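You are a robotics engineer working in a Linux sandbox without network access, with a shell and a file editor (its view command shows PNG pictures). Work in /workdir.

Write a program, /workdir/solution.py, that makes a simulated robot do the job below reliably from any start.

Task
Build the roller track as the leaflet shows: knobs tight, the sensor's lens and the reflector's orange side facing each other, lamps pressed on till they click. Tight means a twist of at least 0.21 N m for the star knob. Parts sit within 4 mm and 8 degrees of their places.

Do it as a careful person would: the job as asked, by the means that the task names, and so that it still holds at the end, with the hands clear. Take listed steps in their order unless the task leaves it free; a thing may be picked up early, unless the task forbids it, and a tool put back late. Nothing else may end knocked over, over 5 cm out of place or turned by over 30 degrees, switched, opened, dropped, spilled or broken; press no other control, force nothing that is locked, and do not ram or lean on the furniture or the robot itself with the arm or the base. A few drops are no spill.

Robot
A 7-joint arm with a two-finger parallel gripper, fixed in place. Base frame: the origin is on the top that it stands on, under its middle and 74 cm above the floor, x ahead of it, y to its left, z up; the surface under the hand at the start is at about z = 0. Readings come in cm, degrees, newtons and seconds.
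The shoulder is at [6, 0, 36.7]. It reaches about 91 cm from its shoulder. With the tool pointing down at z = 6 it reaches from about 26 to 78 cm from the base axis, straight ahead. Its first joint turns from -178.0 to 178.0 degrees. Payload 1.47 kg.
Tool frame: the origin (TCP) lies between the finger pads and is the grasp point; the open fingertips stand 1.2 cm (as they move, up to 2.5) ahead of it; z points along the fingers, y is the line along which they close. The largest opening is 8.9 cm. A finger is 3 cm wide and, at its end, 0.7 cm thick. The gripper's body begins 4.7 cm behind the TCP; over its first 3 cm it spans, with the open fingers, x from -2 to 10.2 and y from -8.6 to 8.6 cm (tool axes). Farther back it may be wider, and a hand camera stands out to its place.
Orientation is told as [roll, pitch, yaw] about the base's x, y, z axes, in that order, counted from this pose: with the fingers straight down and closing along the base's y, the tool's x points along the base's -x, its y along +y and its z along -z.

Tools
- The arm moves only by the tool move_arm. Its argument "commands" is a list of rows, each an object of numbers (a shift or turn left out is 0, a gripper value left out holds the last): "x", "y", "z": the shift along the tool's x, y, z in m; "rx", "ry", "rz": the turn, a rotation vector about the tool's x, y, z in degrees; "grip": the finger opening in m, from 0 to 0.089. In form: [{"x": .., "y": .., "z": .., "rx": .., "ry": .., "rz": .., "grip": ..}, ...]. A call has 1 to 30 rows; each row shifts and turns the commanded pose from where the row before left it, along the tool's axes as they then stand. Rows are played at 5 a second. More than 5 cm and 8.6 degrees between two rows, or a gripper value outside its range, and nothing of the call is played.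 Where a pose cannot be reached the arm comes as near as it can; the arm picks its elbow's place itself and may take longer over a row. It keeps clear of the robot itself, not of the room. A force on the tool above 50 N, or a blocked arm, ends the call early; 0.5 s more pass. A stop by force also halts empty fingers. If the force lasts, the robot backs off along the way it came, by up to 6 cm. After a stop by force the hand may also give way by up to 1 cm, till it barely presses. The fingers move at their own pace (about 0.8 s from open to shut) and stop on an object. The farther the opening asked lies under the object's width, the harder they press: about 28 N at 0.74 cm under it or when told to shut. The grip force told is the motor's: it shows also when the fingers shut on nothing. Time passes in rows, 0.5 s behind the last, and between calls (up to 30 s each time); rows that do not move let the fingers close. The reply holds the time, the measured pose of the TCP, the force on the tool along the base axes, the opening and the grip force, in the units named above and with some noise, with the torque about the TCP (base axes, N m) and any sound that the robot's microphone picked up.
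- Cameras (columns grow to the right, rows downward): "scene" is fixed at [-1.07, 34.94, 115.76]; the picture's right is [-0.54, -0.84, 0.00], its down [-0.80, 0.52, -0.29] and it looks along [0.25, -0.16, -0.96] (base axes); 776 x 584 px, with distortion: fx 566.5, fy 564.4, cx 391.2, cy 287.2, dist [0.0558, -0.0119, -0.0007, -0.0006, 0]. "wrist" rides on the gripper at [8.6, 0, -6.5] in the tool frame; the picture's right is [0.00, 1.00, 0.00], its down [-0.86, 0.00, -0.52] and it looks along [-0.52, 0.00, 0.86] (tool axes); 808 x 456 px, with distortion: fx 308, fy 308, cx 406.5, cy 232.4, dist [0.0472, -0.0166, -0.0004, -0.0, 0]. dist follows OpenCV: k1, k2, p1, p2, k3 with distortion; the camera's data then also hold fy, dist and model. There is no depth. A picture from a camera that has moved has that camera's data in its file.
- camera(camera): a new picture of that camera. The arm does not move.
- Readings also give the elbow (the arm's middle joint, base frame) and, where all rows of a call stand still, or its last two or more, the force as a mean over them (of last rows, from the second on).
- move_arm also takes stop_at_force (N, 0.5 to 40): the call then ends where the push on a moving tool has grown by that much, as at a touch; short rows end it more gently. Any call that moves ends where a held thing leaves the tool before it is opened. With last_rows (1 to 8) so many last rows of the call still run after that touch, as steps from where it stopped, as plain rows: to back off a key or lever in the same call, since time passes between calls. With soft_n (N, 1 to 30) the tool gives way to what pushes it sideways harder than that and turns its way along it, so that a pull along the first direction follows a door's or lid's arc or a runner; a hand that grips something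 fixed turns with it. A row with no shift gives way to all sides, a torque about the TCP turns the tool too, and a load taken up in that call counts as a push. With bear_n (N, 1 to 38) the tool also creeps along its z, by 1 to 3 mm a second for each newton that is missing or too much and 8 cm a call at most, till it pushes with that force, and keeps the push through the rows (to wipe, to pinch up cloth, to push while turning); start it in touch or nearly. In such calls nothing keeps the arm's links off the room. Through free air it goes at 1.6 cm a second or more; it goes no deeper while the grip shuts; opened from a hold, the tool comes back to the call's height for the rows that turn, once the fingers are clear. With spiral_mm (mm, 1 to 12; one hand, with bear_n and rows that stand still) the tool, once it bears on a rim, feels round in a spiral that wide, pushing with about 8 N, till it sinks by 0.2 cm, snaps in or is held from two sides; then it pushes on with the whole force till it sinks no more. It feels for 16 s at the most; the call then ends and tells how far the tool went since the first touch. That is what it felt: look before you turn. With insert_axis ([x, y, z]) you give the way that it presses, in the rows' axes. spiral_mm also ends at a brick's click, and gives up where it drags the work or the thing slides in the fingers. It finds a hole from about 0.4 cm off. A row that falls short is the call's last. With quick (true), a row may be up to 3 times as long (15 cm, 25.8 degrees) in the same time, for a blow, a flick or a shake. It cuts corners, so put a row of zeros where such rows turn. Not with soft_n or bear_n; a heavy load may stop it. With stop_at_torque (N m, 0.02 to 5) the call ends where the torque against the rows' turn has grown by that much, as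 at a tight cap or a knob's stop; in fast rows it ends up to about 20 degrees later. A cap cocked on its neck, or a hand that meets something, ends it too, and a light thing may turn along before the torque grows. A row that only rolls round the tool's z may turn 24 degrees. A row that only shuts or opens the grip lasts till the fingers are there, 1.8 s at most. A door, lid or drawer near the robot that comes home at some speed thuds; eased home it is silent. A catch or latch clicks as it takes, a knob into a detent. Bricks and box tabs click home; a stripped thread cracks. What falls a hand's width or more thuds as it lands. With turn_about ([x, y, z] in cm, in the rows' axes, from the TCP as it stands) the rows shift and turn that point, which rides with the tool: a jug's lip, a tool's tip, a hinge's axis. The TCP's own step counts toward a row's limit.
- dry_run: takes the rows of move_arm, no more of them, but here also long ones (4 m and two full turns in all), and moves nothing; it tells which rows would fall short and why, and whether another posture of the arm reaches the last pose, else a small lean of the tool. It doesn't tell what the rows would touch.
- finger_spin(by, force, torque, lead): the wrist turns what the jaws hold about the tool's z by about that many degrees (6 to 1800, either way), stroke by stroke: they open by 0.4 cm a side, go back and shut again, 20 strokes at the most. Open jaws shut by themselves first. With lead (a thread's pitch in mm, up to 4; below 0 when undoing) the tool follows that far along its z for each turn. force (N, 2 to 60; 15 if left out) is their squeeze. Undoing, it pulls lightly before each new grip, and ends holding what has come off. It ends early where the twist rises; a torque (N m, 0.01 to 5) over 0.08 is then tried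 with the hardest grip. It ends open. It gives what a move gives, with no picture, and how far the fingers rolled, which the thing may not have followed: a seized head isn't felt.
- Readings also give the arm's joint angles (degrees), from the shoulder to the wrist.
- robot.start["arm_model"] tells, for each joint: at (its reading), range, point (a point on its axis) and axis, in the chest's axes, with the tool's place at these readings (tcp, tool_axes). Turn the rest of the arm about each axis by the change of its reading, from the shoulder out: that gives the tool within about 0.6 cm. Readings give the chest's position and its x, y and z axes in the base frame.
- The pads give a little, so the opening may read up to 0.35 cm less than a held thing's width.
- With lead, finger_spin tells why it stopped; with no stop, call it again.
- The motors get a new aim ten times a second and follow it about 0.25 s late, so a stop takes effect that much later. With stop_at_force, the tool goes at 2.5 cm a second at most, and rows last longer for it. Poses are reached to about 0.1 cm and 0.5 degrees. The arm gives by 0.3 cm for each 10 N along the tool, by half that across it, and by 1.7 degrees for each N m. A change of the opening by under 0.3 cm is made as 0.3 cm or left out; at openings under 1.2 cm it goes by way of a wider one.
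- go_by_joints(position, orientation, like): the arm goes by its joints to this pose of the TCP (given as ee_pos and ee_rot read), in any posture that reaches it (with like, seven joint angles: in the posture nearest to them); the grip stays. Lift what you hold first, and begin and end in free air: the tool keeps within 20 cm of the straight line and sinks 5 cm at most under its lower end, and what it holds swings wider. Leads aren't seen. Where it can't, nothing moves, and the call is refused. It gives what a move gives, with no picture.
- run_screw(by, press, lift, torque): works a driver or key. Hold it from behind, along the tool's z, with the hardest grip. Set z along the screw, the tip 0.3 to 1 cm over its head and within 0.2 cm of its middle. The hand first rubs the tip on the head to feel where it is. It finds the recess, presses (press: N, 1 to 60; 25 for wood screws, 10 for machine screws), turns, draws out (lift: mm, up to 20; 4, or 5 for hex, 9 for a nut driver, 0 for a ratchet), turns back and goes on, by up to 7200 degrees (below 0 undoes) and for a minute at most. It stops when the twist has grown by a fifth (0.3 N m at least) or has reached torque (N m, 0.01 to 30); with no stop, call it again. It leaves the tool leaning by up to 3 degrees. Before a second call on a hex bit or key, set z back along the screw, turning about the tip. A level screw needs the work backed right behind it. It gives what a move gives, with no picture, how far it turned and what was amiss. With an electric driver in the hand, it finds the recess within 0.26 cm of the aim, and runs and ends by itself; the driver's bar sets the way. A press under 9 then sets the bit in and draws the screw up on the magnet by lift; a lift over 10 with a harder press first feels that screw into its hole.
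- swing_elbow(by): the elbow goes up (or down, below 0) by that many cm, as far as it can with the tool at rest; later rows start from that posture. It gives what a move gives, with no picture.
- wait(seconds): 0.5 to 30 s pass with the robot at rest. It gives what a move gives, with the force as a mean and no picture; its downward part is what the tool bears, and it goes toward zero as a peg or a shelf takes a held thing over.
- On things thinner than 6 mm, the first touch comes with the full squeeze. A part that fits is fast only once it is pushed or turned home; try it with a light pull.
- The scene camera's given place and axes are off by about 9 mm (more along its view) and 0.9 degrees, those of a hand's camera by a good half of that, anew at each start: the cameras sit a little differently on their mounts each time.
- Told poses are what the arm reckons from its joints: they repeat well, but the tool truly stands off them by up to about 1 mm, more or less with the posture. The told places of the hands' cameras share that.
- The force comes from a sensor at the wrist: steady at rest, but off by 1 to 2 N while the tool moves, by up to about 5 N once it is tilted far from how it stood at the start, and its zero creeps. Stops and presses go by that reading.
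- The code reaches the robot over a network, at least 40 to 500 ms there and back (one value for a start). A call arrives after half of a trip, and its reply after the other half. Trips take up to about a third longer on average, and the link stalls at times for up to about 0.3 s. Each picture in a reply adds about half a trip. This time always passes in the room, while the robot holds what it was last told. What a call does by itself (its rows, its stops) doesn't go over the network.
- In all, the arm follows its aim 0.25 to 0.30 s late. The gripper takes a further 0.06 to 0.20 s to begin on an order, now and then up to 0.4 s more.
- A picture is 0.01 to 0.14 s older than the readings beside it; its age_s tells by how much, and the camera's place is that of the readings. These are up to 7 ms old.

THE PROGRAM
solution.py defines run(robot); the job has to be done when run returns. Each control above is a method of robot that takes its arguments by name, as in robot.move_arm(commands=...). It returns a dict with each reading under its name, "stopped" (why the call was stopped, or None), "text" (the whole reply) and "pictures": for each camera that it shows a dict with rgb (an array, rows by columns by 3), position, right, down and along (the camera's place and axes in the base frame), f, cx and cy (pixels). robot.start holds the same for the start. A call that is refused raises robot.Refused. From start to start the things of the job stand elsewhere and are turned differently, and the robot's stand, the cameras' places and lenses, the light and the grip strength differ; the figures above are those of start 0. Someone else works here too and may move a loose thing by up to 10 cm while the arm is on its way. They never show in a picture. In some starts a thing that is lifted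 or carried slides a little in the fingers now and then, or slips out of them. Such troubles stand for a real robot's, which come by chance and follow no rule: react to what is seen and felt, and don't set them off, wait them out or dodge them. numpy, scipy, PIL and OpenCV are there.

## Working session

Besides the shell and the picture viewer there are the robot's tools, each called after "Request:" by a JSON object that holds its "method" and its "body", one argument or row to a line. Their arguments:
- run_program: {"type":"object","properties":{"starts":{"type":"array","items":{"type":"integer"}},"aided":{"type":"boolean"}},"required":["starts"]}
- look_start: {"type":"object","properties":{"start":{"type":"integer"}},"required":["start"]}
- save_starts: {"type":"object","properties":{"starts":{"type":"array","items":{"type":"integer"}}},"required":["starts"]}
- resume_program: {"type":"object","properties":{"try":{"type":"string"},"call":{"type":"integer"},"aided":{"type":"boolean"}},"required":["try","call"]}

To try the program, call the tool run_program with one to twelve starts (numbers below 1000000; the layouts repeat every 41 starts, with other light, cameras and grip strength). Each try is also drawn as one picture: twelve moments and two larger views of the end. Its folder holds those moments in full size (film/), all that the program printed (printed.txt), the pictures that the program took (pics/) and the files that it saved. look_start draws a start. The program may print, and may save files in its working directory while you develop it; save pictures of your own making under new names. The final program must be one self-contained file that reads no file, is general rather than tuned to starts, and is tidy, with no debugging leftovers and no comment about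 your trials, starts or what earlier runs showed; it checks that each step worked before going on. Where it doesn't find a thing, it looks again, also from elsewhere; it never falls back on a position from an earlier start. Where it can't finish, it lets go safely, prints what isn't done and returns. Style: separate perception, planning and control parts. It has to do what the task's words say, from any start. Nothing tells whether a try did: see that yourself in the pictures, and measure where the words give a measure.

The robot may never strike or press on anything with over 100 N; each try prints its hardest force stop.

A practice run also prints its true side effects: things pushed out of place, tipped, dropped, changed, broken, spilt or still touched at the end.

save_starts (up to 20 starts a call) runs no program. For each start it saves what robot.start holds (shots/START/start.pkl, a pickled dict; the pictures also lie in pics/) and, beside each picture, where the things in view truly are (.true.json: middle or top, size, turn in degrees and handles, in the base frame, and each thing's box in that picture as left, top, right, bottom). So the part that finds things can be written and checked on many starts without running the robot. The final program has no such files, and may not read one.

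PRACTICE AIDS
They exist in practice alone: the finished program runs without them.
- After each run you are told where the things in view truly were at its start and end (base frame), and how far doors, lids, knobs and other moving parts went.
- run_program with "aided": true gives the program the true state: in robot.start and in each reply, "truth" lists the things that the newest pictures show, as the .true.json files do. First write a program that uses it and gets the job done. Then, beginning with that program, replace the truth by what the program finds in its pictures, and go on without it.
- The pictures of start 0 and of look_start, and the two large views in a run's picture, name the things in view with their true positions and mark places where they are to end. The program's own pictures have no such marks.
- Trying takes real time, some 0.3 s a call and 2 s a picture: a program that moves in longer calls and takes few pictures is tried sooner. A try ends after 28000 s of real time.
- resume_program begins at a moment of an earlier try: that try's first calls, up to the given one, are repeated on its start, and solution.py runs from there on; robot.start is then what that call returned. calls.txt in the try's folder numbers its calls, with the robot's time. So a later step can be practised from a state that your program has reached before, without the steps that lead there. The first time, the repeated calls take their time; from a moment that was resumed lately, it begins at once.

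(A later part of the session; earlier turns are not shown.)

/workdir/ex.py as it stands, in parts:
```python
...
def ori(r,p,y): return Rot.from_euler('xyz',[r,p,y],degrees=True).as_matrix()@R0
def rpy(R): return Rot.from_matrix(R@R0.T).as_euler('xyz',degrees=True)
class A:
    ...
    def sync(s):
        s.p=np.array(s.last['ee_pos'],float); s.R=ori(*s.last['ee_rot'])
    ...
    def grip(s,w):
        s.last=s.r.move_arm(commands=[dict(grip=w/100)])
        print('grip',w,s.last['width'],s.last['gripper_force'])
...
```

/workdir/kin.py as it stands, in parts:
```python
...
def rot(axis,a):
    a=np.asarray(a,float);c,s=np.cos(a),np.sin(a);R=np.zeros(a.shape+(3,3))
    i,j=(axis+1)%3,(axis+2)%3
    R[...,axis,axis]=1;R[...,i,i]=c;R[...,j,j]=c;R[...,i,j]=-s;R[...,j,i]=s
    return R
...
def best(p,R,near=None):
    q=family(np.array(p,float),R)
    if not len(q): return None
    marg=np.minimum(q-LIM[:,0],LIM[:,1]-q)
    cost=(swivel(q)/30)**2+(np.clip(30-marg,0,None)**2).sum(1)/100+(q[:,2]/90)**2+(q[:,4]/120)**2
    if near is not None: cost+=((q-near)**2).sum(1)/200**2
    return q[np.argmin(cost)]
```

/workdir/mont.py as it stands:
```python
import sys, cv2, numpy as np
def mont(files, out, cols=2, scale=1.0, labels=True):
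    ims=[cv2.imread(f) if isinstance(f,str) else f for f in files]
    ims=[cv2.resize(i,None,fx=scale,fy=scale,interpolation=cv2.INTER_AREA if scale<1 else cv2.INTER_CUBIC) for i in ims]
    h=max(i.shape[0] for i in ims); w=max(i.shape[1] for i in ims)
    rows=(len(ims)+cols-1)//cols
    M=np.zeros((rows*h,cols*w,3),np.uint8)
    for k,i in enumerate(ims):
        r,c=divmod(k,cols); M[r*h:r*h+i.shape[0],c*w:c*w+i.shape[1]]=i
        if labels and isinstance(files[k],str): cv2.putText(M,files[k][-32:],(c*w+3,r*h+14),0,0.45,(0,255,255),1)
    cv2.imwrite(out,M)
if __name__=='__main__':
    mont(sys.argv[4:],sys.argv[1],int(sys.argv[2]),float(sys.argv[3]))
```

View /workdir/v/a.png

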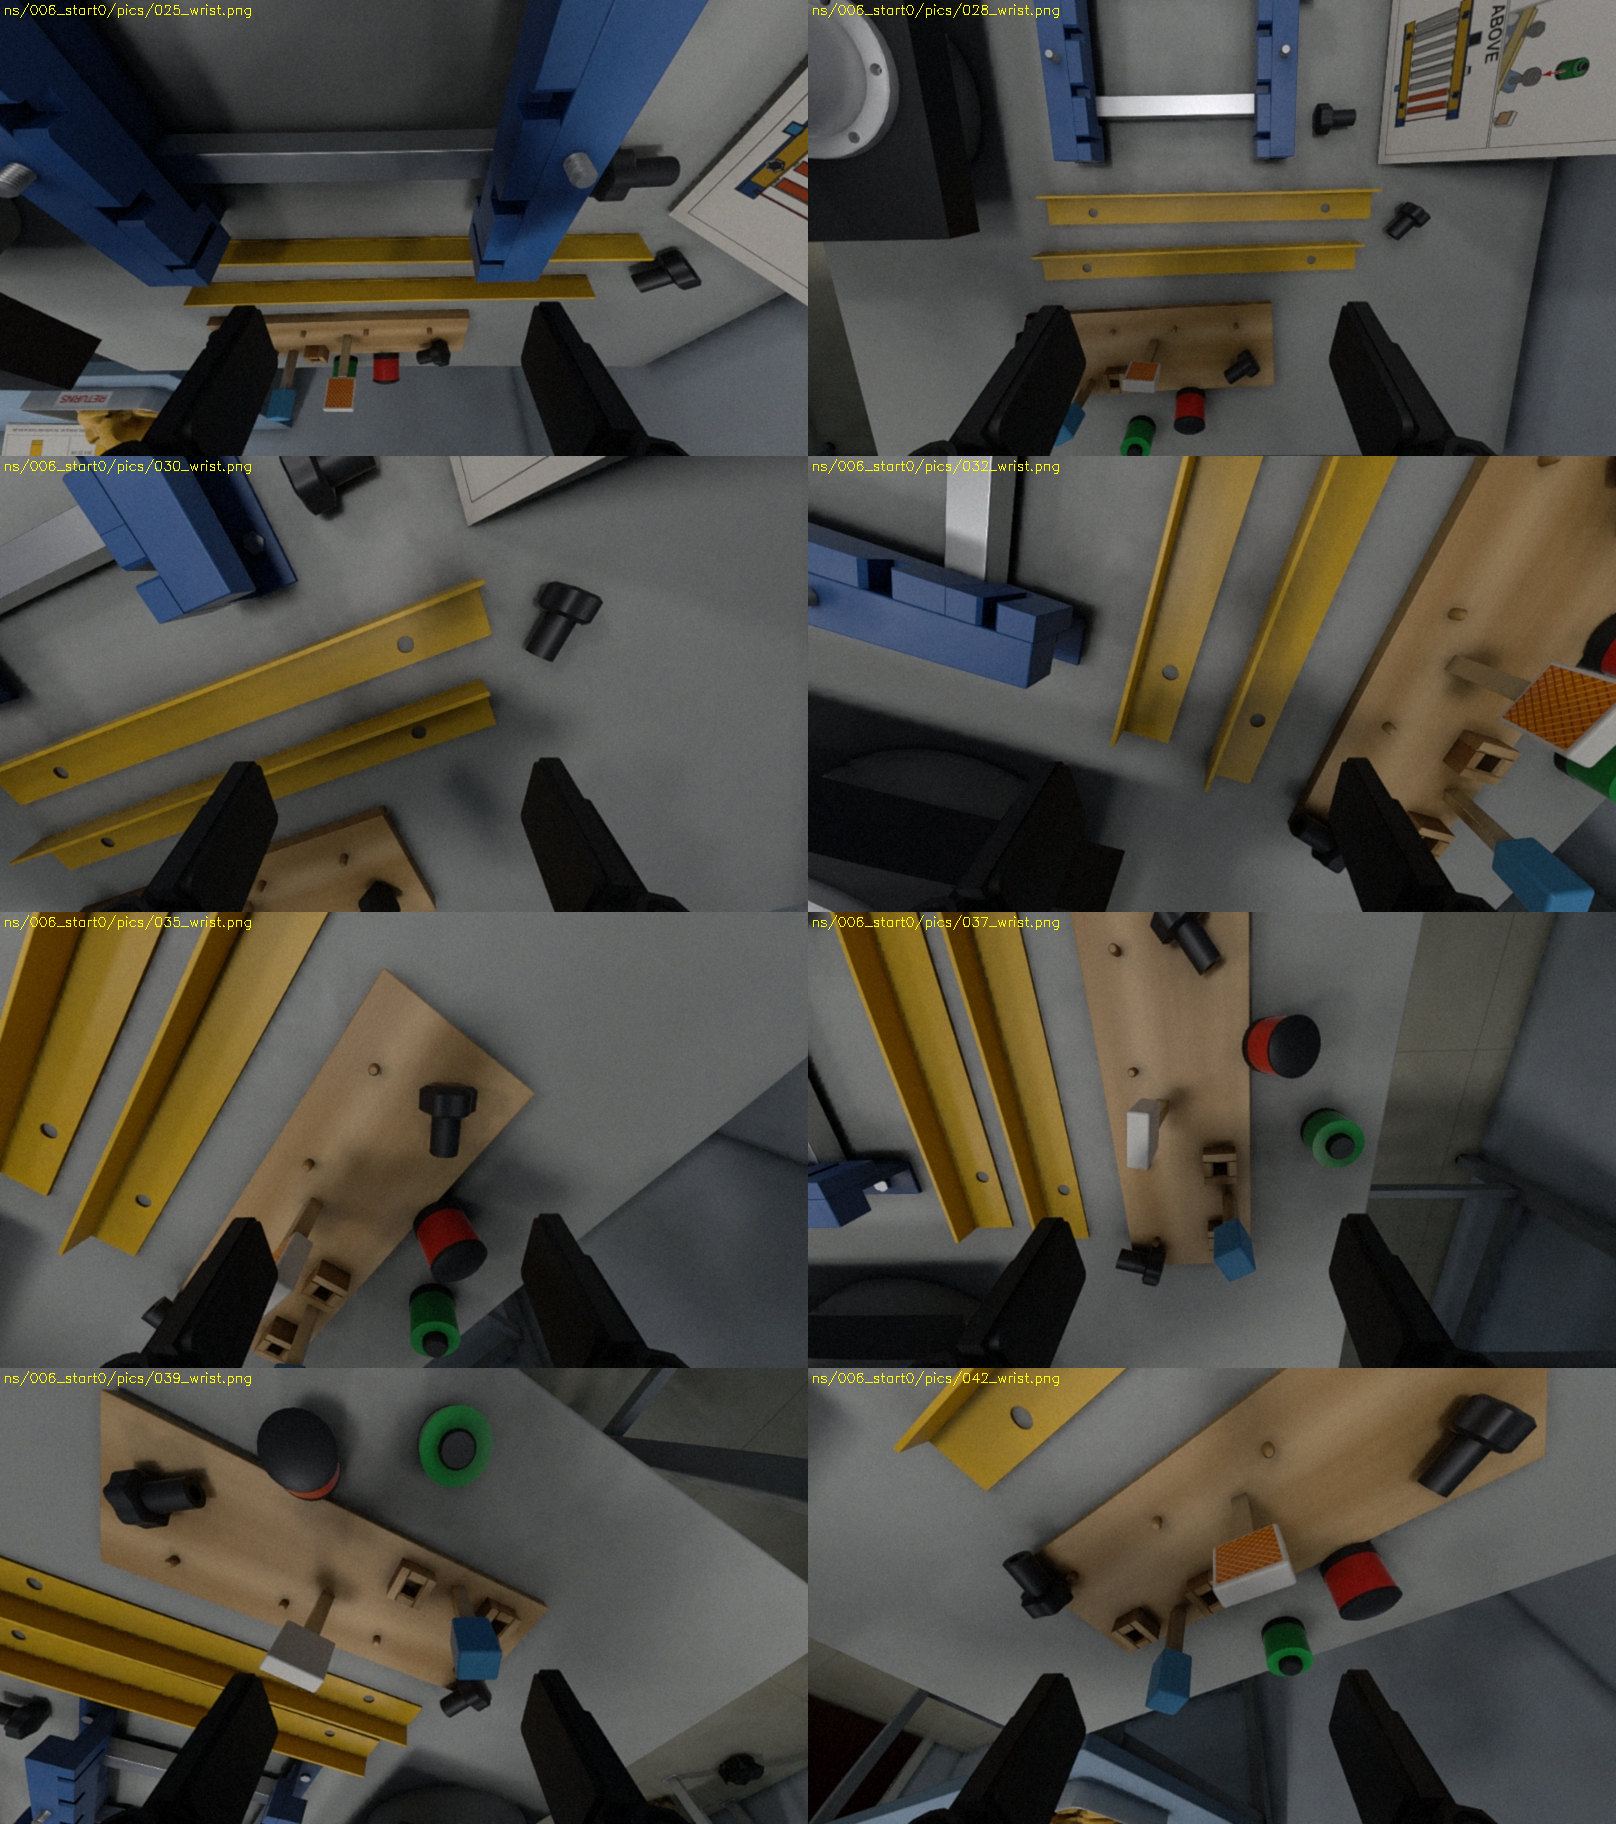

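View /workdir/v/b.png

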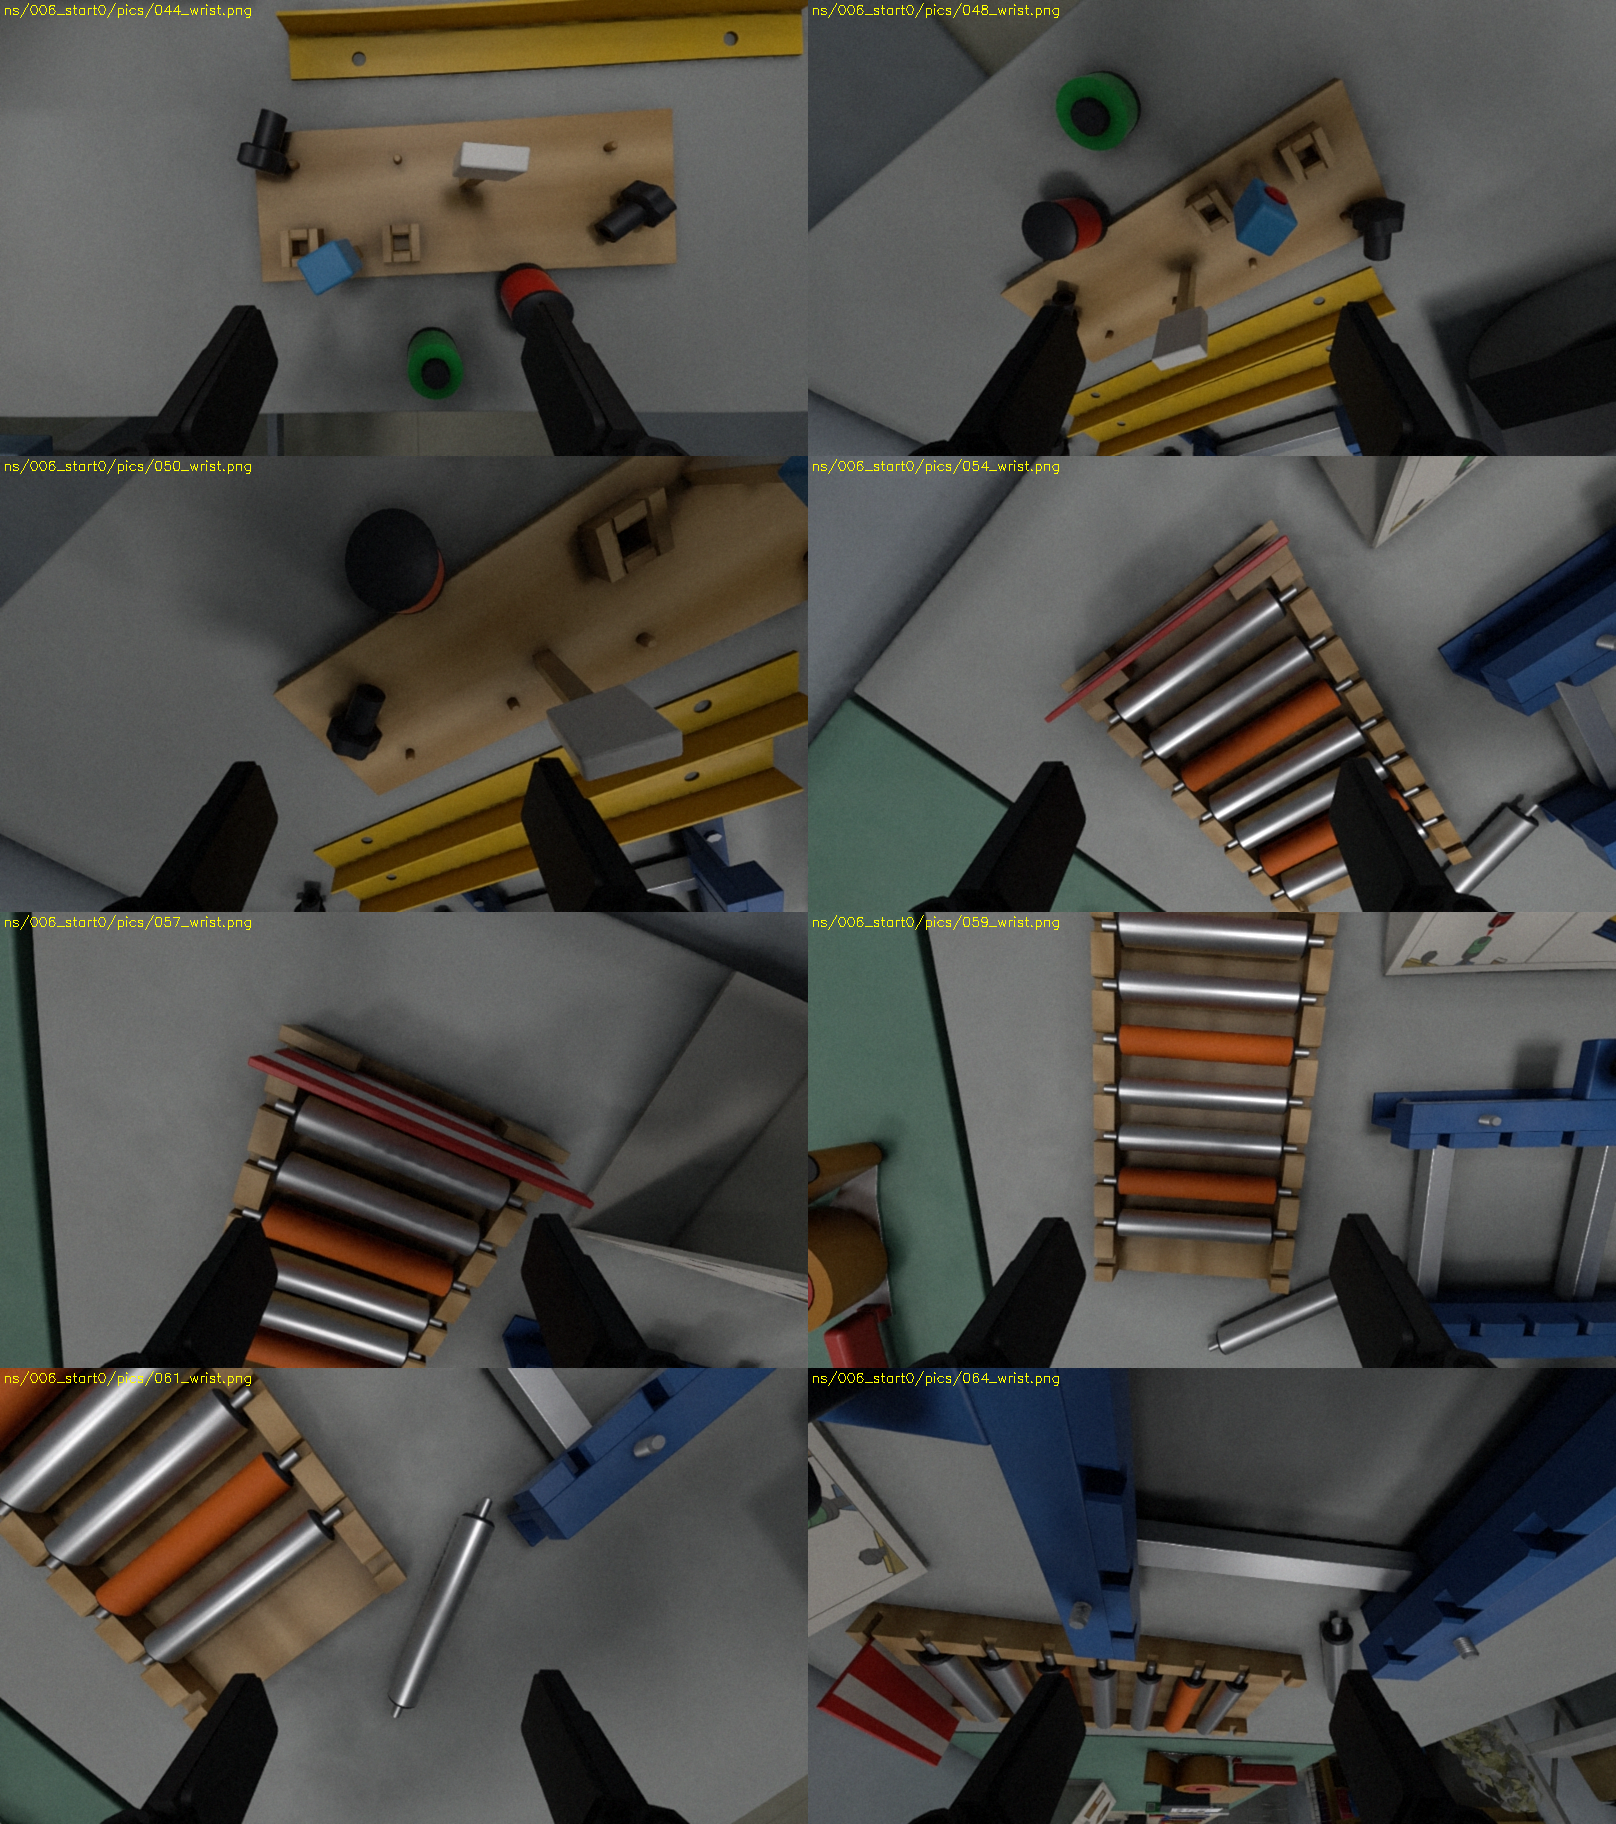

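```bash
cd /workdir
cat > ba.py <<'E'
import numpy as np, cv2, json, glob, sys, pickle
from scipy.optimize import least_squares
from scipy.spatial.transform import Rotation as Rot
def load(f):
    c=json.load(open(f.replace('.png','.json')));c['bgr']=cv2.imread(f)
    R=np.array([c['right'],c['down'],c['along']]).T;u,_,v=np.linalg.svd(R);c['R']=u@v;c['p']=np.array(c['position'])
    c['K']=np.array([[c['f'],0,c['cx']],[0,c['fy'],c['cy']],[0,0,1.]]);c['D']=np.array(c['dist'],float);return c
def norm(c,uv): return cv2.undistortPoints(np.array(uv,float).reshape(-1,1,2),c['K'],c['D']).reshape(-1,2)
if __name__=='__main__':
    fs=[f for r in sys.argv[1:] for f in sorted(glob.glob(f'runs/{r}/pics/*wrist.png'))[1:]]
    C=[load(f) for f in fs]
    sift=cv2.SIFT_create(contrastThreshold=0.02,enable_precise_upscale=True)
    mask=np.full((456,808),255,np.uint8);mask[295:,90:290]=0;mask[295:,510:700]=0
    for c in C:
        k,d=sift.detectAndCompute(cv2.cvtColor(c['bgr'],cv2.COLOR_BGR2GRAY),mask);c['k']=norm(c,[x.pt for x in k]);c['d']=d;c['s']=np.array([x.size for x in k])
    bf=cv2.BFMatcher();I=[];J=[];A=[];B=[]
    for i in range(len(C)):
        for j in range(i):
            a,b=C[i],C[j]
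            if np.linalg.norm(a['p']-b['p'])>35 or np.linalg.norm(a['p']-b['p'])<4: continue
            m=[x[0] for x in bf.knnMatch(a['d'],b['d'],k=2) if x[0].distance<0.7*x[1].distance and a['s'][x[0].queryIdx]<8]
            for x in m: I.append(i);J.append(j);A.append(a['k'][x.queryIdx]);B.append(b['k'][x.trainIdx])
    I,J=np.array(I),np.array(J);A=np.c_[A,np.ones(len(A))];B=np.c_[B,np.ones(len(B))]
    Rs=np.array([c['R'] for c in C]);Ps=np.array([c['p'] for c in C])
    def res(x,sel):
        R=Rs@Rot.from_rotvec(x[3:6]).as_matrix();P=Ps+Rs@x[:3]
        a=np.einsum('nij,nj->ni',R[I[sel]],A[sel]);b=np.einsum('nij,nj->ni',R[J[sel]],B[sel]);t=P[J[sel]]-P[I[sel]]
        e=(np.cross(a,b)*t).sum(1)
        return 308*e/np.sqrt((np.cross(b,t)**2).sum(1)+(np.cross(a,t)**2).sum(1))
    x=np.zeros(6);sel=np.abs(res(x,np.ones(len(I),bool)))<15
    for sc in (3,1,0.5):
        r=least_squares(res,x,args=(sel,),loss='cauchy',f_scale=sc,x_scale=[1,1,1,.02,.02,.02]);x=r.x
        e=res(x,sel);print(sel.sum(),x[:3],np.degrees(x[3:]),np.median(np.abs(e)))
    print(np.sqrt(np.diag(np.linalg.inv(r.jac.T@r.jac)))*0.5)
    np.save('he0.npy',x)
E
python3 ba.py 005_start0 006_start0; python3 ba.py 004_start0 005_start0 006_start0
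```

```text
7007 [ 0.51910489 -0.17230728  0.35197812] [-0.16214714 -0.46728349  0.78527401] 1.0412774412169463
7007 [ 0.6275508  -0.17644693  0.39565551] [-0.11850414 -0.62908044  0.78539879] 1.0009743036305907
7007 [ 0.69413176 -0.16303473  0.40186181] [-0.07365523 -0.71518802  0.78698436] 0.9771075648909049
[0.00614154 0.00798406 0.01391092 0.00019018 0.00016944 0.00022788]
31643 [ 0.36374831 -0.00704837  0.25274127] [ 0.0595167  -0.39574725  0.84244599] 0.8424325516163689
31643 [0.46797025 0.0444039  0.19962948] [ 0.10967606 -0.56397884  0.85174231] 0.7678933122273092
31643 [0.52152761 0.10359812 0.16025757] [ 0.14924425 -0.63069106  0.85195337] 0.7427124017919483
[3.28430094e-03 5.19393596e-03 3.76192793e-03 1.06560125e-04
 8.77037916e-05 3.73915428e-05]
```

```bash
cd /workdir; cat >> ba.py <<'E'
    from scipy.sparse import lil_matrix, coo_matrix
    n=len(C);sel=np.abs(res(x,np.ones(len(I),bool)))<4
    I,J,A,B=I[sel],J[sel],A[sel],B[sel]
    # thin out
    keep=np.zeros(len(I),bool);rng=np.random.default_rng(0)
    for key in np.unique(I*1000+J):
        k=np.nonzero(I*1000+J==key)[0]
        if len(k)>=8: keep[rng.permutation(k)[:60]]=True
    I,J,A,B=I[keep],J[keep],A[keep],B[keep]
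    def poses(y):
        d=y[6:].reshape(n,6)
        R=Rot.from_rotvec(d[:,3:]).as_matrix()@Rs@Rot.from_rotvec(y[3:6]).as_matrix();P=Ps+Rs@y[:3]+d[:,:3]
        return R,P,d
    def res2(y):
        R,P,d=poses(y)
        a=np.einsum('nij,nj->ni',R[I],A);b=np.einsum('nij,nj->ni',R[J],B);t=P[J]-P[I]
        e=(np.cross(a,b)*t).sum(1)
        e=308*e/np.sqrt((np.cross(b,t)**2).sum(1)+(np.cross(a,t)**2).sum(1))
        return np.sign(e)*np.sqrt(np.log1p((e/0.4)**2)),(d/[.05,.05,.05,.001,.001,.001]).ravel(),e
    Sp=lil_matrix((len(I)+6*n,6+6*n));Sp[:len(I),:6]=1
    for k in range(6): Sp[np.arange(len(I)),6+6*I+k]=1;Sp[np.arange(len(I)),6+6*J+k]=1
    Sp[len(I)+np.arange(6*n),6+np.arange(6*n)]=1
    y=np.r_[x,np.zeros(6*n)]
    r=least_squares(lambda y:np.concatenate(res2(y)[:2]),y,jac_sparsity=Sp,x_scale=np.tile([1,1,1,.02,.02,.02],n+1),max_nfev=60)
    y=r.x;print(y[:3],np.degrees(y[3:6]),np.median(np.abs(res2(y)[2])))
    R,P,d=poses(y);np.set_printoptions(precision=2,suppress=True)
    for k in range(n): print(fs[k][5:8],fs[k][-13:-10],((I==k)|(J==k)).sum(),d[k,:3]*10,np.degrees(d[k,3:]),C[k]['age_s'])
    pickle.dump({f:(R[k],P[k]) for k,f in enumerate(fs)},open('poses0.pkl','wb'))
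E
time python3 ba.py 005_start0 006_start0
```

```text
7007 [ 0.51910489 -0.17230728  0.35197812] [-0.16214714 -0.46728349  0.78527401] 1.0412774412169463
7007 [ 0.6275508  -0.17644693  0.39565551] [-0.11850414 -0.62908044  0.78539879] 1.0009743036305907
7007 [ 0.69413176 -0.16303473  0.40186181] [-0.07365523 -0.71518802  0.78698436] 0.9771075648909049
[0.00614154 0.00798406 0.01391092 0.00019018 0.00016944 0.00022788]
[ 0.554425   -0.11451869  0.2522744 ] [-0.17724039 -0.52829951  0.93771689] 0.16701859044730483
005 004 529 [-0.24  0.08 -0.49] [0.02 0.01 0.1 ] 0.035
005 006 663 [-0.2   0.52 -0.38] [-0.04  0.04  0.01] 0.046
005 009 298 [-0.3  -0.47 -0.44] [-0.02  0.09  0.03] 0.047
005 011 472 [0.01 0.33 0.11] [0.09 0.07 0.05] 0.049
005 013 344 [0.21 0.32 0.23] [ 0.06 -0.04  0.01] 0.017
005 015 10 [ 0.66  0.   -0.07] [-0.   -0.06 -0.01] 0.019
005 018 52 [-0.31  0.32 -0.2 ] [ 0.01  0.02 -0.02] 0.037
005 020 33 [-0.54 -0.25 -0.1 ] [-0.02 -0.03  0.01] 0.021
005 022 276 [-0.1   0.45 -0.39] [0.08 0.01 0.03] 0.021
005 025 542 [0.54 0.27 0.64] [ 0.1  -0.07  0.04] 0.046
005 027 781 [0.32 1.11 0.27] [ 0.03 -0.05  0.06] 0.036
005 030 522 [-0.62  0.55 -0.49] [-0.01  0.12  0.04] 0.035
005 032 444 [-0.59  0.22 -0.52] [0.03 0.08 0.06] 0.027
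005 034 457 [-0.62  0.31 -0.46] [0.01 0.08 0.07] 0.029
005 036 364 [ 0.05  0.58 -0.14] [0.08 0.04 0.03] 0.031
005 039 315 [ 0.25 -0.04  0.04] [0.01 0.02 0.01] 0.03
005 041 285 [ 0.62 -0.47  1.16] [ 0.02 -0.03  0.02] 0.031
005 043 52 [0.15 0.15 0.79] [ 0.05 -0.04 -0.03] 0.042
005 046 98 [0.32 0.08 0.52] [ 0.02 -0.01 -0.  ] 0.034
005 048 19 [ 0.5   0.28 -0.2 ] [ 0.02 -0.06  0.  ] 0.034
005 051 11 [ 0.82 -0.26  0.63] [ 0.03 -0.06 -0.06] 0.044
005 053 61 [ 0.6   0.09 -0.42] [ 0.   -0.06 -0.02] 0.045
005 055 383 [-0.32 -0.23  0.21] [-0.01 -0.05  0.06] 0.046
005 059 115 [-0.32  0.2  -0.02] [-0.01  0.02  0.02] 0.046
005 062 101 [0.23 0.09 0.35] [ 0.03 -0.03 -0.01] 0.036
005 064 122 [ 0.13 -0.06 -0.17] [-0.02  0.01 -0.01] 0.026
005 066 102 [-0.05 -0.24 -0.15] [-0.01  0.02 -0.01] 0.018
006 011 481 [-0.62 -0.46 -0.25] [-0.02  0.08 -0.16] 0.05
006 013 16 [0.1  0.14 0.05] [ 0.01 -0.01 -0.02] 0.041
006 016 577 [ 1.18 -0.88  0.54] [-0.04 -0.06 -0.19] 0.039
006 018 386 [ 0.32 -1.46 -0.16] [-0.04 -0.01 -0.07] 0.03
006 021 204 [-0.92 -0.72 -0.21] [-0.02  0.02 -0.06] 0.029
006 023 21 [-0.24 -0.09 -0.34] [ 0.02  0.03 -0.01] 0.03
006 025 29 [-0.2  -0.29  0.02] [-0.01  0.   -0.03] 0.038
006 028 173 [-0.76  0.26 -0.13] [ 0.02  0.08 -0.05] 0.039
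006 030 0 [0. 0. 0.] [0. 0. 0.] 0.024
006 032 0 [0. 0. 0.] [0. 0. 0.] 0.02
006 035 0 [0. 0. 0.] [0. 0. 0.] 0.035
006 037 8 [0.05 0.51 0.15] [ 0.04  0.   -0.02] 0.036
006 039 18 [-0.1   0.21  0.06] [0.01 0.01 0.02] 0.027
006 042 18 [-0.26 -0.28  0.56] [-0.    0.03  0.01] 0.035
006 044 8 [-0.05 -0.51 -0.15] [-0.04  0.    0.01] 0.036
006 048 9 [-0.01 -0.12 -0.07] [-0.    0.    0.01] 0.034
006 050 9 [ 0.11 -0.09  0.01] [-0.01 -0.   -0.03] 0.046
006 054 0 [0. 0. 0.] [0. 0. 0.] 0.019
006 057 0 [0. 0. 0.] [0. 0. 0.] 0.019
006 059 0 [0. 0. 0.] [0. 0. 0.] 0.019
006 061 0 [0. 0. 0.] [0. 0. 0.] 0.043
006 064 44 [ 0.2  -0.17 -0.4 ] [-0.07 -0.   -0.01] 0.033
real	0m12.717s
user	0m17.605s
sys	0m0.827s
```

```bash
cd /workdir; cat > solution.py <<'E'
import sys, os
sys.path.insert(0,'/workdir')
from ex import *
import kin
np.set_printoptions(precision=1,suppress=True)
def run(robot):
    a=A(robot)
    def jump(p,R):
        q=kin.best(p,R,np.array(a.last['joint angles']))
        try:
            a.last=robot.go_by_joints(position=[float(x) for x in p],orientation=[float(x) for x in rpy(R)],like=[float(x) for x in q]); a.sync()
        except robot.Refused as e: print('refused',e)
        print('want',np.array(p),q,a.last['joint angles'],a.last['t'])
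    log=[]
    def snap(c):
        r=robot.camera(camera=c); log.append({k:v for k,v in r.items() if k!='truth'})
    jump([40,10,35],ori(0,0,180))
    for w in (8.9,6,4,3,2,1,0):
        a.grip(w); snap('wrist')
    a.grip(8.9)
    c=robot.start['pictures']['scene']
    jump([38,22,55],ori(0,-60,40))
    p=np.array(c['position'])+np.array(c['along'])*50+np.array([8,12,0])
    p=np.array([30,45,72.])
    d=p-np.array(c['position']);d/=np.linalg.norm(d)
    z=np.array([0.45,0.9,0]);z-=d*(z@d);z/=np.linalg.norm(z)
    R=np.stack([-d,np.cross(z,-d),z],1)
    jump(p,R)
    snap('scene')
    for w in (3,0):
        a.grip(w); snap('scene')
    a.grip(3)
    jump(p,R@kin.rot(2,np.pi/2)); snap('scene')
    a.grip(8.9); snap('scene')
    pickle.dump(log,open('log.pkl','wb'))
E
```

```text
(no output)
```

Request:
{"method": "run_program", "body": {
  "starts": [0],
  "aided": true
}}

```text
start 0: the program ran to its end; ended at 29 s after 28 calls; force stops 0; side effects: none; picture: runs/007_start0/film.png
truly, at the start (base frame, cm): steel roller middle [21.5, 42.9, 1.2], turned 27.0 degrees; steel roller middle [32.1, 51.7, 2.4], turned -5.0 degrees; steel roller middle [40.5, 51.0, 2.4], turned -5.0 degrees; steel roller middle [44.7, 50.6, 2.4], turned -5.0 degrees; steel roller middle [53.0, 49.8, 2.4], turned -5.0 degrees; steel roller middle [57.2, 49.5, 2.4], turned -5.0 degrees; brake roller middle [36.3, 51.3, 2.4], turned -5.0 degrees; brake roller middle [48.8, 50.2, 2.4], turned -5.0 degrees; end stop middle [60.6, 49.2, 4.3], turned -5.0 degrees; guide rail middle [35.5, -11.7, 1.2], turned 0.0 degrees; guide rail middle [34.1, -18.2, 1.2], turned 1.0 degrees; parcel sensor middle [20.2, -33.4, 5.2], turned -61.0 degrees; reflector middle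 [28.4, -28.3, 5.2], turned 174.0 degrees; star knob middle [38.9, -31.0, 2.7], turned -119.0 degrees; star knob middle [14.6, -25.6, 2.7], turned 64.0 degrees; star knob middle [57.5, -13.9, 1.5], turned -133.0 degrees
truly, at the end (base frame, cm): steel roller middle [21.5, 42.9, 1.2], turned 27.0 degrees; steel roller middle [32.1, 51.7, 2.4], turned -5.0 degrees; steel roller middle [40.5, 51.0, 2.4], turned -5.0 degrees; steel roller middle [44.7, 50.6, 2.4], turned -5.0 degrees; steel roller middle [53.0, 49.8, 2.4], turned -5.0 degrees; steel roller middle [57.2, 49.5, 2.4], turned -5.0 degrees; brake roller middle [36.3, 51.3, 2.4], turned -5.0 degrees; brake roller middle [48.8, 50.2, 2.4], turned -5.0 degrees; end stop middle [60.6, 49.2, 4.3], turned -5.0 degrees; guide rail middle [35.5, -11.7, 1.2], turned 0.0 degrees; guide rail middle [34.1, -18.2, 1.2], turned 1.0 degrees; parcel sensor middle [20.2, -33.4, 5.2], turned -61.0 degrees; star knob middle [14.6, -25.6, 2.7], turned 64.0 degrees; star knob middle [57.5, -13.9, 1.5], turned -133.0 degrees; star knob middle [49.0, -2.6, 1.5], turned 2.0 degrees; signal lamp middle [25.8, -41.2, 2.1], turned 73.0 degrees
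want [40 10 35] [ 21.1 -23.3  -4.2 135.9  -1.8  67.4  18. ] [21.6, -23.3, -4.5, 135.8, -2.0, 67.5, 18.4] 3.8
grip 8.9 8.88 0.1
grip 6 6.01 0.1
grip 4 3.99 0.0
grip 3 3.0 0.1
grip 2 2.01 0.0
grip 1 0.99 0.1
grip 0 0.0 22.3
grip 8.9 8.88 0.1
want [38 22 55] [ 20.6 -56.1  10.  151.1  35.8  28.2 148. ] [19.9, -56.2, 10.4, 150.8, 36.4, 28.9, 147.6] 16.8
want [30. 45. 72.] [ 36.  -11.5   9.5 129.8 -32.3 -58.6   2. ] [34.4, -11.7, 11.0, 129.9, -32.2, -58.6, 2.2] 20.4
grip 3 2.97 0.0
grip 0 0.0 22.9
grip 3 3.0 0.0
want [30. 45. 72.] [ 44.8 -11.4   1.9 130.1 -32.  -57.8  90. ] [45.2, -11.1, 1.5, 130.0, -32.1, -58.0, 89.9] 27.3
grip 8.9 8.88 0.0
```

```bash
cd /workdir; python3 - <<'E'
import glob,cv2
from mont import mont
fs=sorted(glob.glob('runs/007_start0/pics/*scene.png'))[1:]
print(fs)
mont([cv2.convertScaleAbs(cv2.imread(f)[:400,:450],alpha=1.6) for f in fs],'v/a.png',3,1.2)
fs=sorted(glob.glob('runs/007_start0/pics/*wrist.png'))[1:]
mont([cv2.convertScaleAbs(cv2.imread(fs[i])[250:,100:700],alpha=2.5) for i in (0,2,3,6)],'v/b.png',2,1.3)
E
```

```text
['runs/007_start0/pics/022_scene.png', 'runs/007_start0/pics/024_scene.png', 'runs/007_start0/pics/026_scene.png', 'runs/007_start0/pics/029_scene.png', 'runs/007_start0/pics/031_scene.png']
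```

View /workdir/v/a.png

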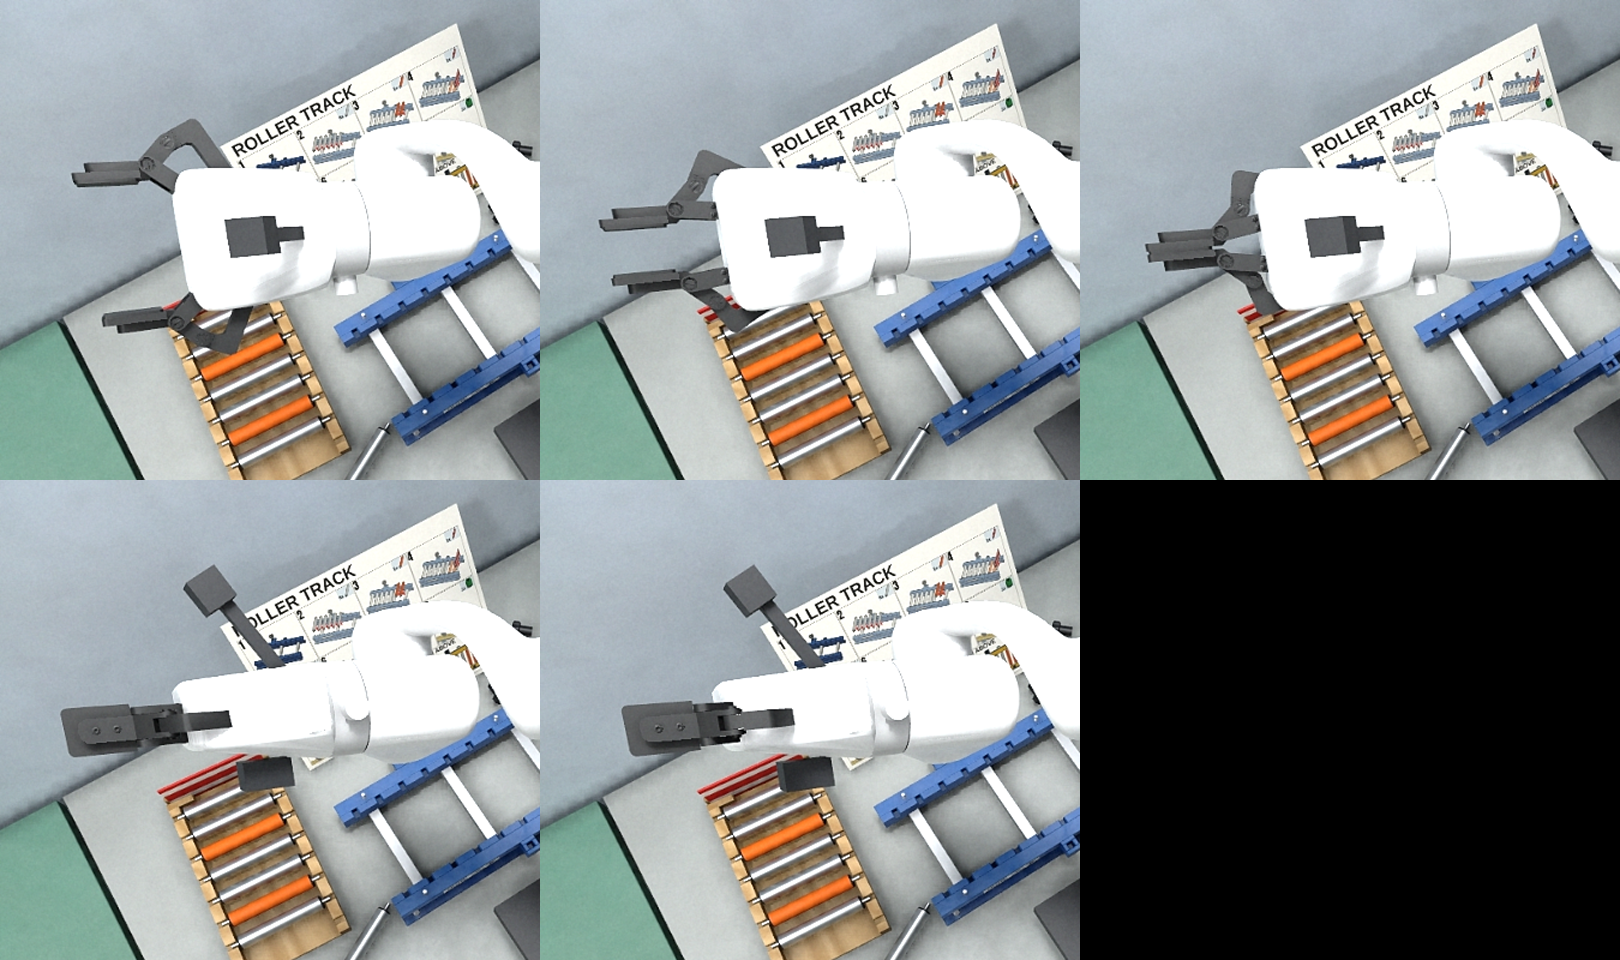

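View /workdir/v/b.png

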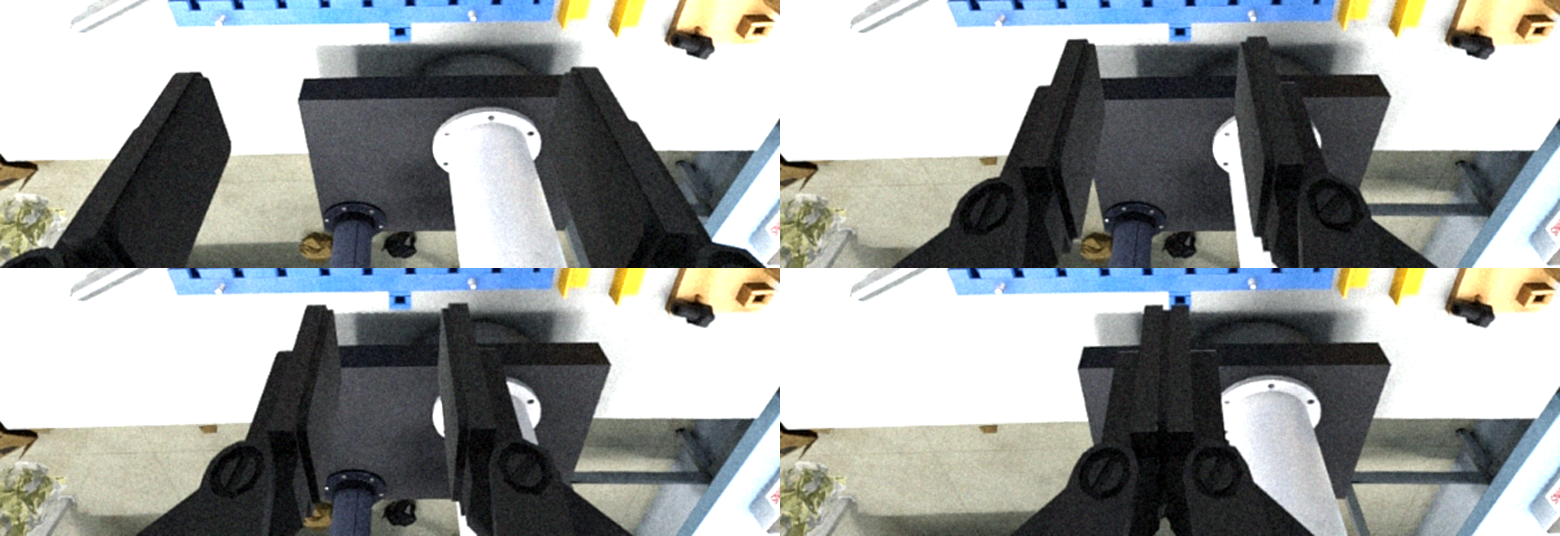

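```bash
cd /workdir; cat > rect.py <<'E'
import numpy as np, cv2
def proj(c,X):
    Y=(X-c['p'])@c['R'];x=Y[...,0]/Y[...,2];y=Y[...,1]/Y[...,2];r2=x*x+y*y;k1,k2,p1,p2,k3=c['D']
    f=1+k1*r2+k2*r2*r2
    return np.stack([c['f']*(x*f+2*p1*x*y+p2*(r2+2*x*x))+c['cx'],c['fy']*(y*f+p1*(r2+2*y*y)+2*p2*x*y)+c['cy']],-1)
def rect(c,o,u,v,ur,vr,s=30,gain=1.5,grid=1):
    U,V=np.meshgrid(np.arange(ur[0],ur[1],1/s),np.arange(vr[0],vr[1],1/s))
    X=np.array(o)+U[...,None]*np.array(u)+V[...,None]*np.array(v);m=proj(c,X).astype(np.float32)
    im=cv2.remap(c['bgr'],m[...,0],m[...,1],cv2.INTER_CUBIC);im=cv2.convertScaleAbs(im,alpha=gain)
    ov=im.copy()
    for a in np.arange(np.ceil(ur[0]),ur[1],grid):
        x=int(round((a-ur[0])*s));cv2.line(ov,(x,0),(x,10000),(0,0,255) if a%5==0 else (0,255,0),1)
        if a%2==0 or s>40: cv2.putText(im,'%g'%a,(x+1,12),0,0.4,(0,255,255),1);cv2.putText(ov,'%g'%a,(x+1,12),0,0.4,(0,255,255),1)
    for a in np.arange(np.ceil(vr[0]),vr[1],grid):
        y=int(round((a-vr[0])*s));cv2.line(ov,(0,y),(10000,y),(0,0,255) if a%5==0 else (0,255,0),1)
        if a%2==0 or s>40: cv2.putText(im,'%g'%a,(1,y-1),0,0.4,(0,255,255),1);cv2.putText(ov,'%g'%a,(1,y-1),0,0.4,(0,255,255),1)
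    return cv2.addWeighted(im,0.75,ov,0.25,0)
E
python3 - <<'E'
import pickle,glob
from ba import *; from rect import *; from ex import ori; from mont import mont
L=pickle.load(open('runs/007_start0/log.pkl','rb'))[7:]
fs=sorted(glob.glob('runs/007_start0/pics/*scene.png'))[1:]
o=[]
for i in (0,1,2,3):
    c=load(fs[i]);p=np.array(L[i]['ee_pos']);R=ori(*L[i]['ee_rot'])
    o.append(rect(c,p,R[:,2],R[:,1] if i<3 else R[:,0],(-26,4),(-10,12),26,1.1))
mont(o,'v/a.png',2)
E
```

```text
Traceback (most recent call last):
  File "<stdin>", line 7, in <module>
KeyError: 'ee_pos'
```

View /workdir/v/a.png

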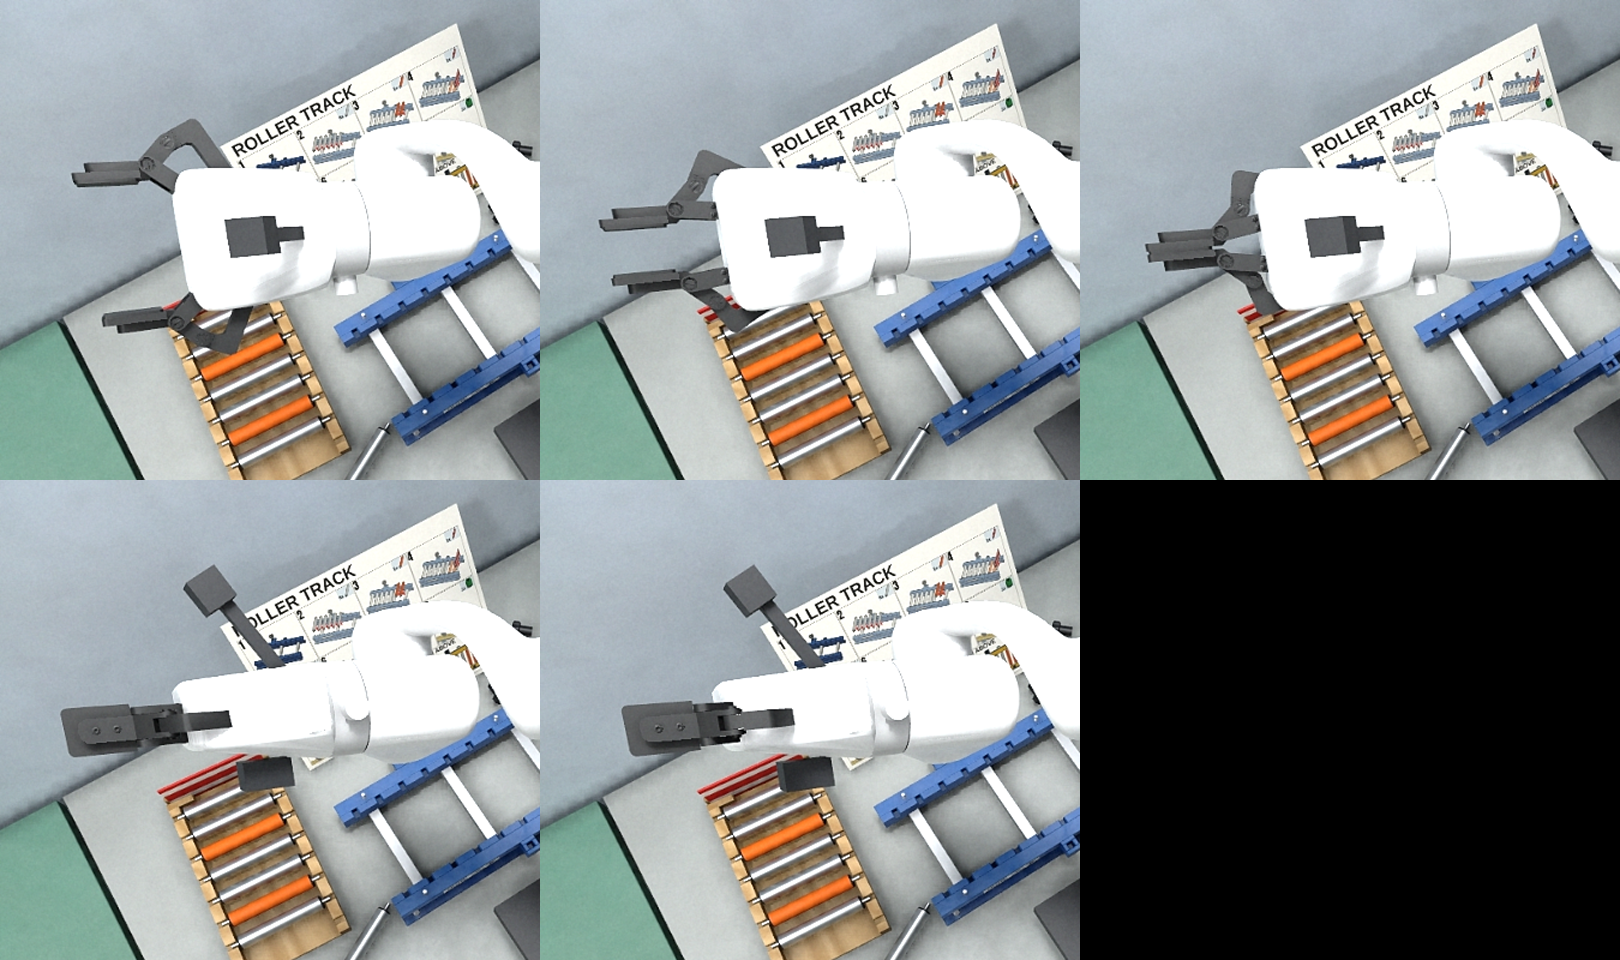

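```bash
cd /workdir; python3 - <<'E'
import pickle,glob,kin
from ba import *; from rect import *; from ex import ori; from mont import mont
L=pickle.load(open('runs/007_start0/log.pkl','rb'))[7:]
print(L[0].keys(),L[0]['text'])
fs=sorted(glob.glob('runs/007_start0/pics/*scene.png'))[1:]
o=[]
for i in (0,1,2,3):
    c=load(fs[i])
    p=np.array([30,45,72.])
    d=p-np.array(c['position']);d/=np.linalg.norm(d)
    z=np.array([0.45,0.9,0]);z-=d*(z@d);z/=np.linalg.norm(z)
    R=np.stack([-d,np.cross(z,-d),z],1)
    if i==3: R=R@kin.rot(2,np.pi/2)
    o.append(rect(c,p,R[:,2],R[:,1] if i<3 else R[:,0],(-26,4),(-10,12),26,1.1))
mont(o,'v/c.png',2)
E
```

```text
dict_keys(['stopped', 'text', 'taken', 'pictures']) taken
```

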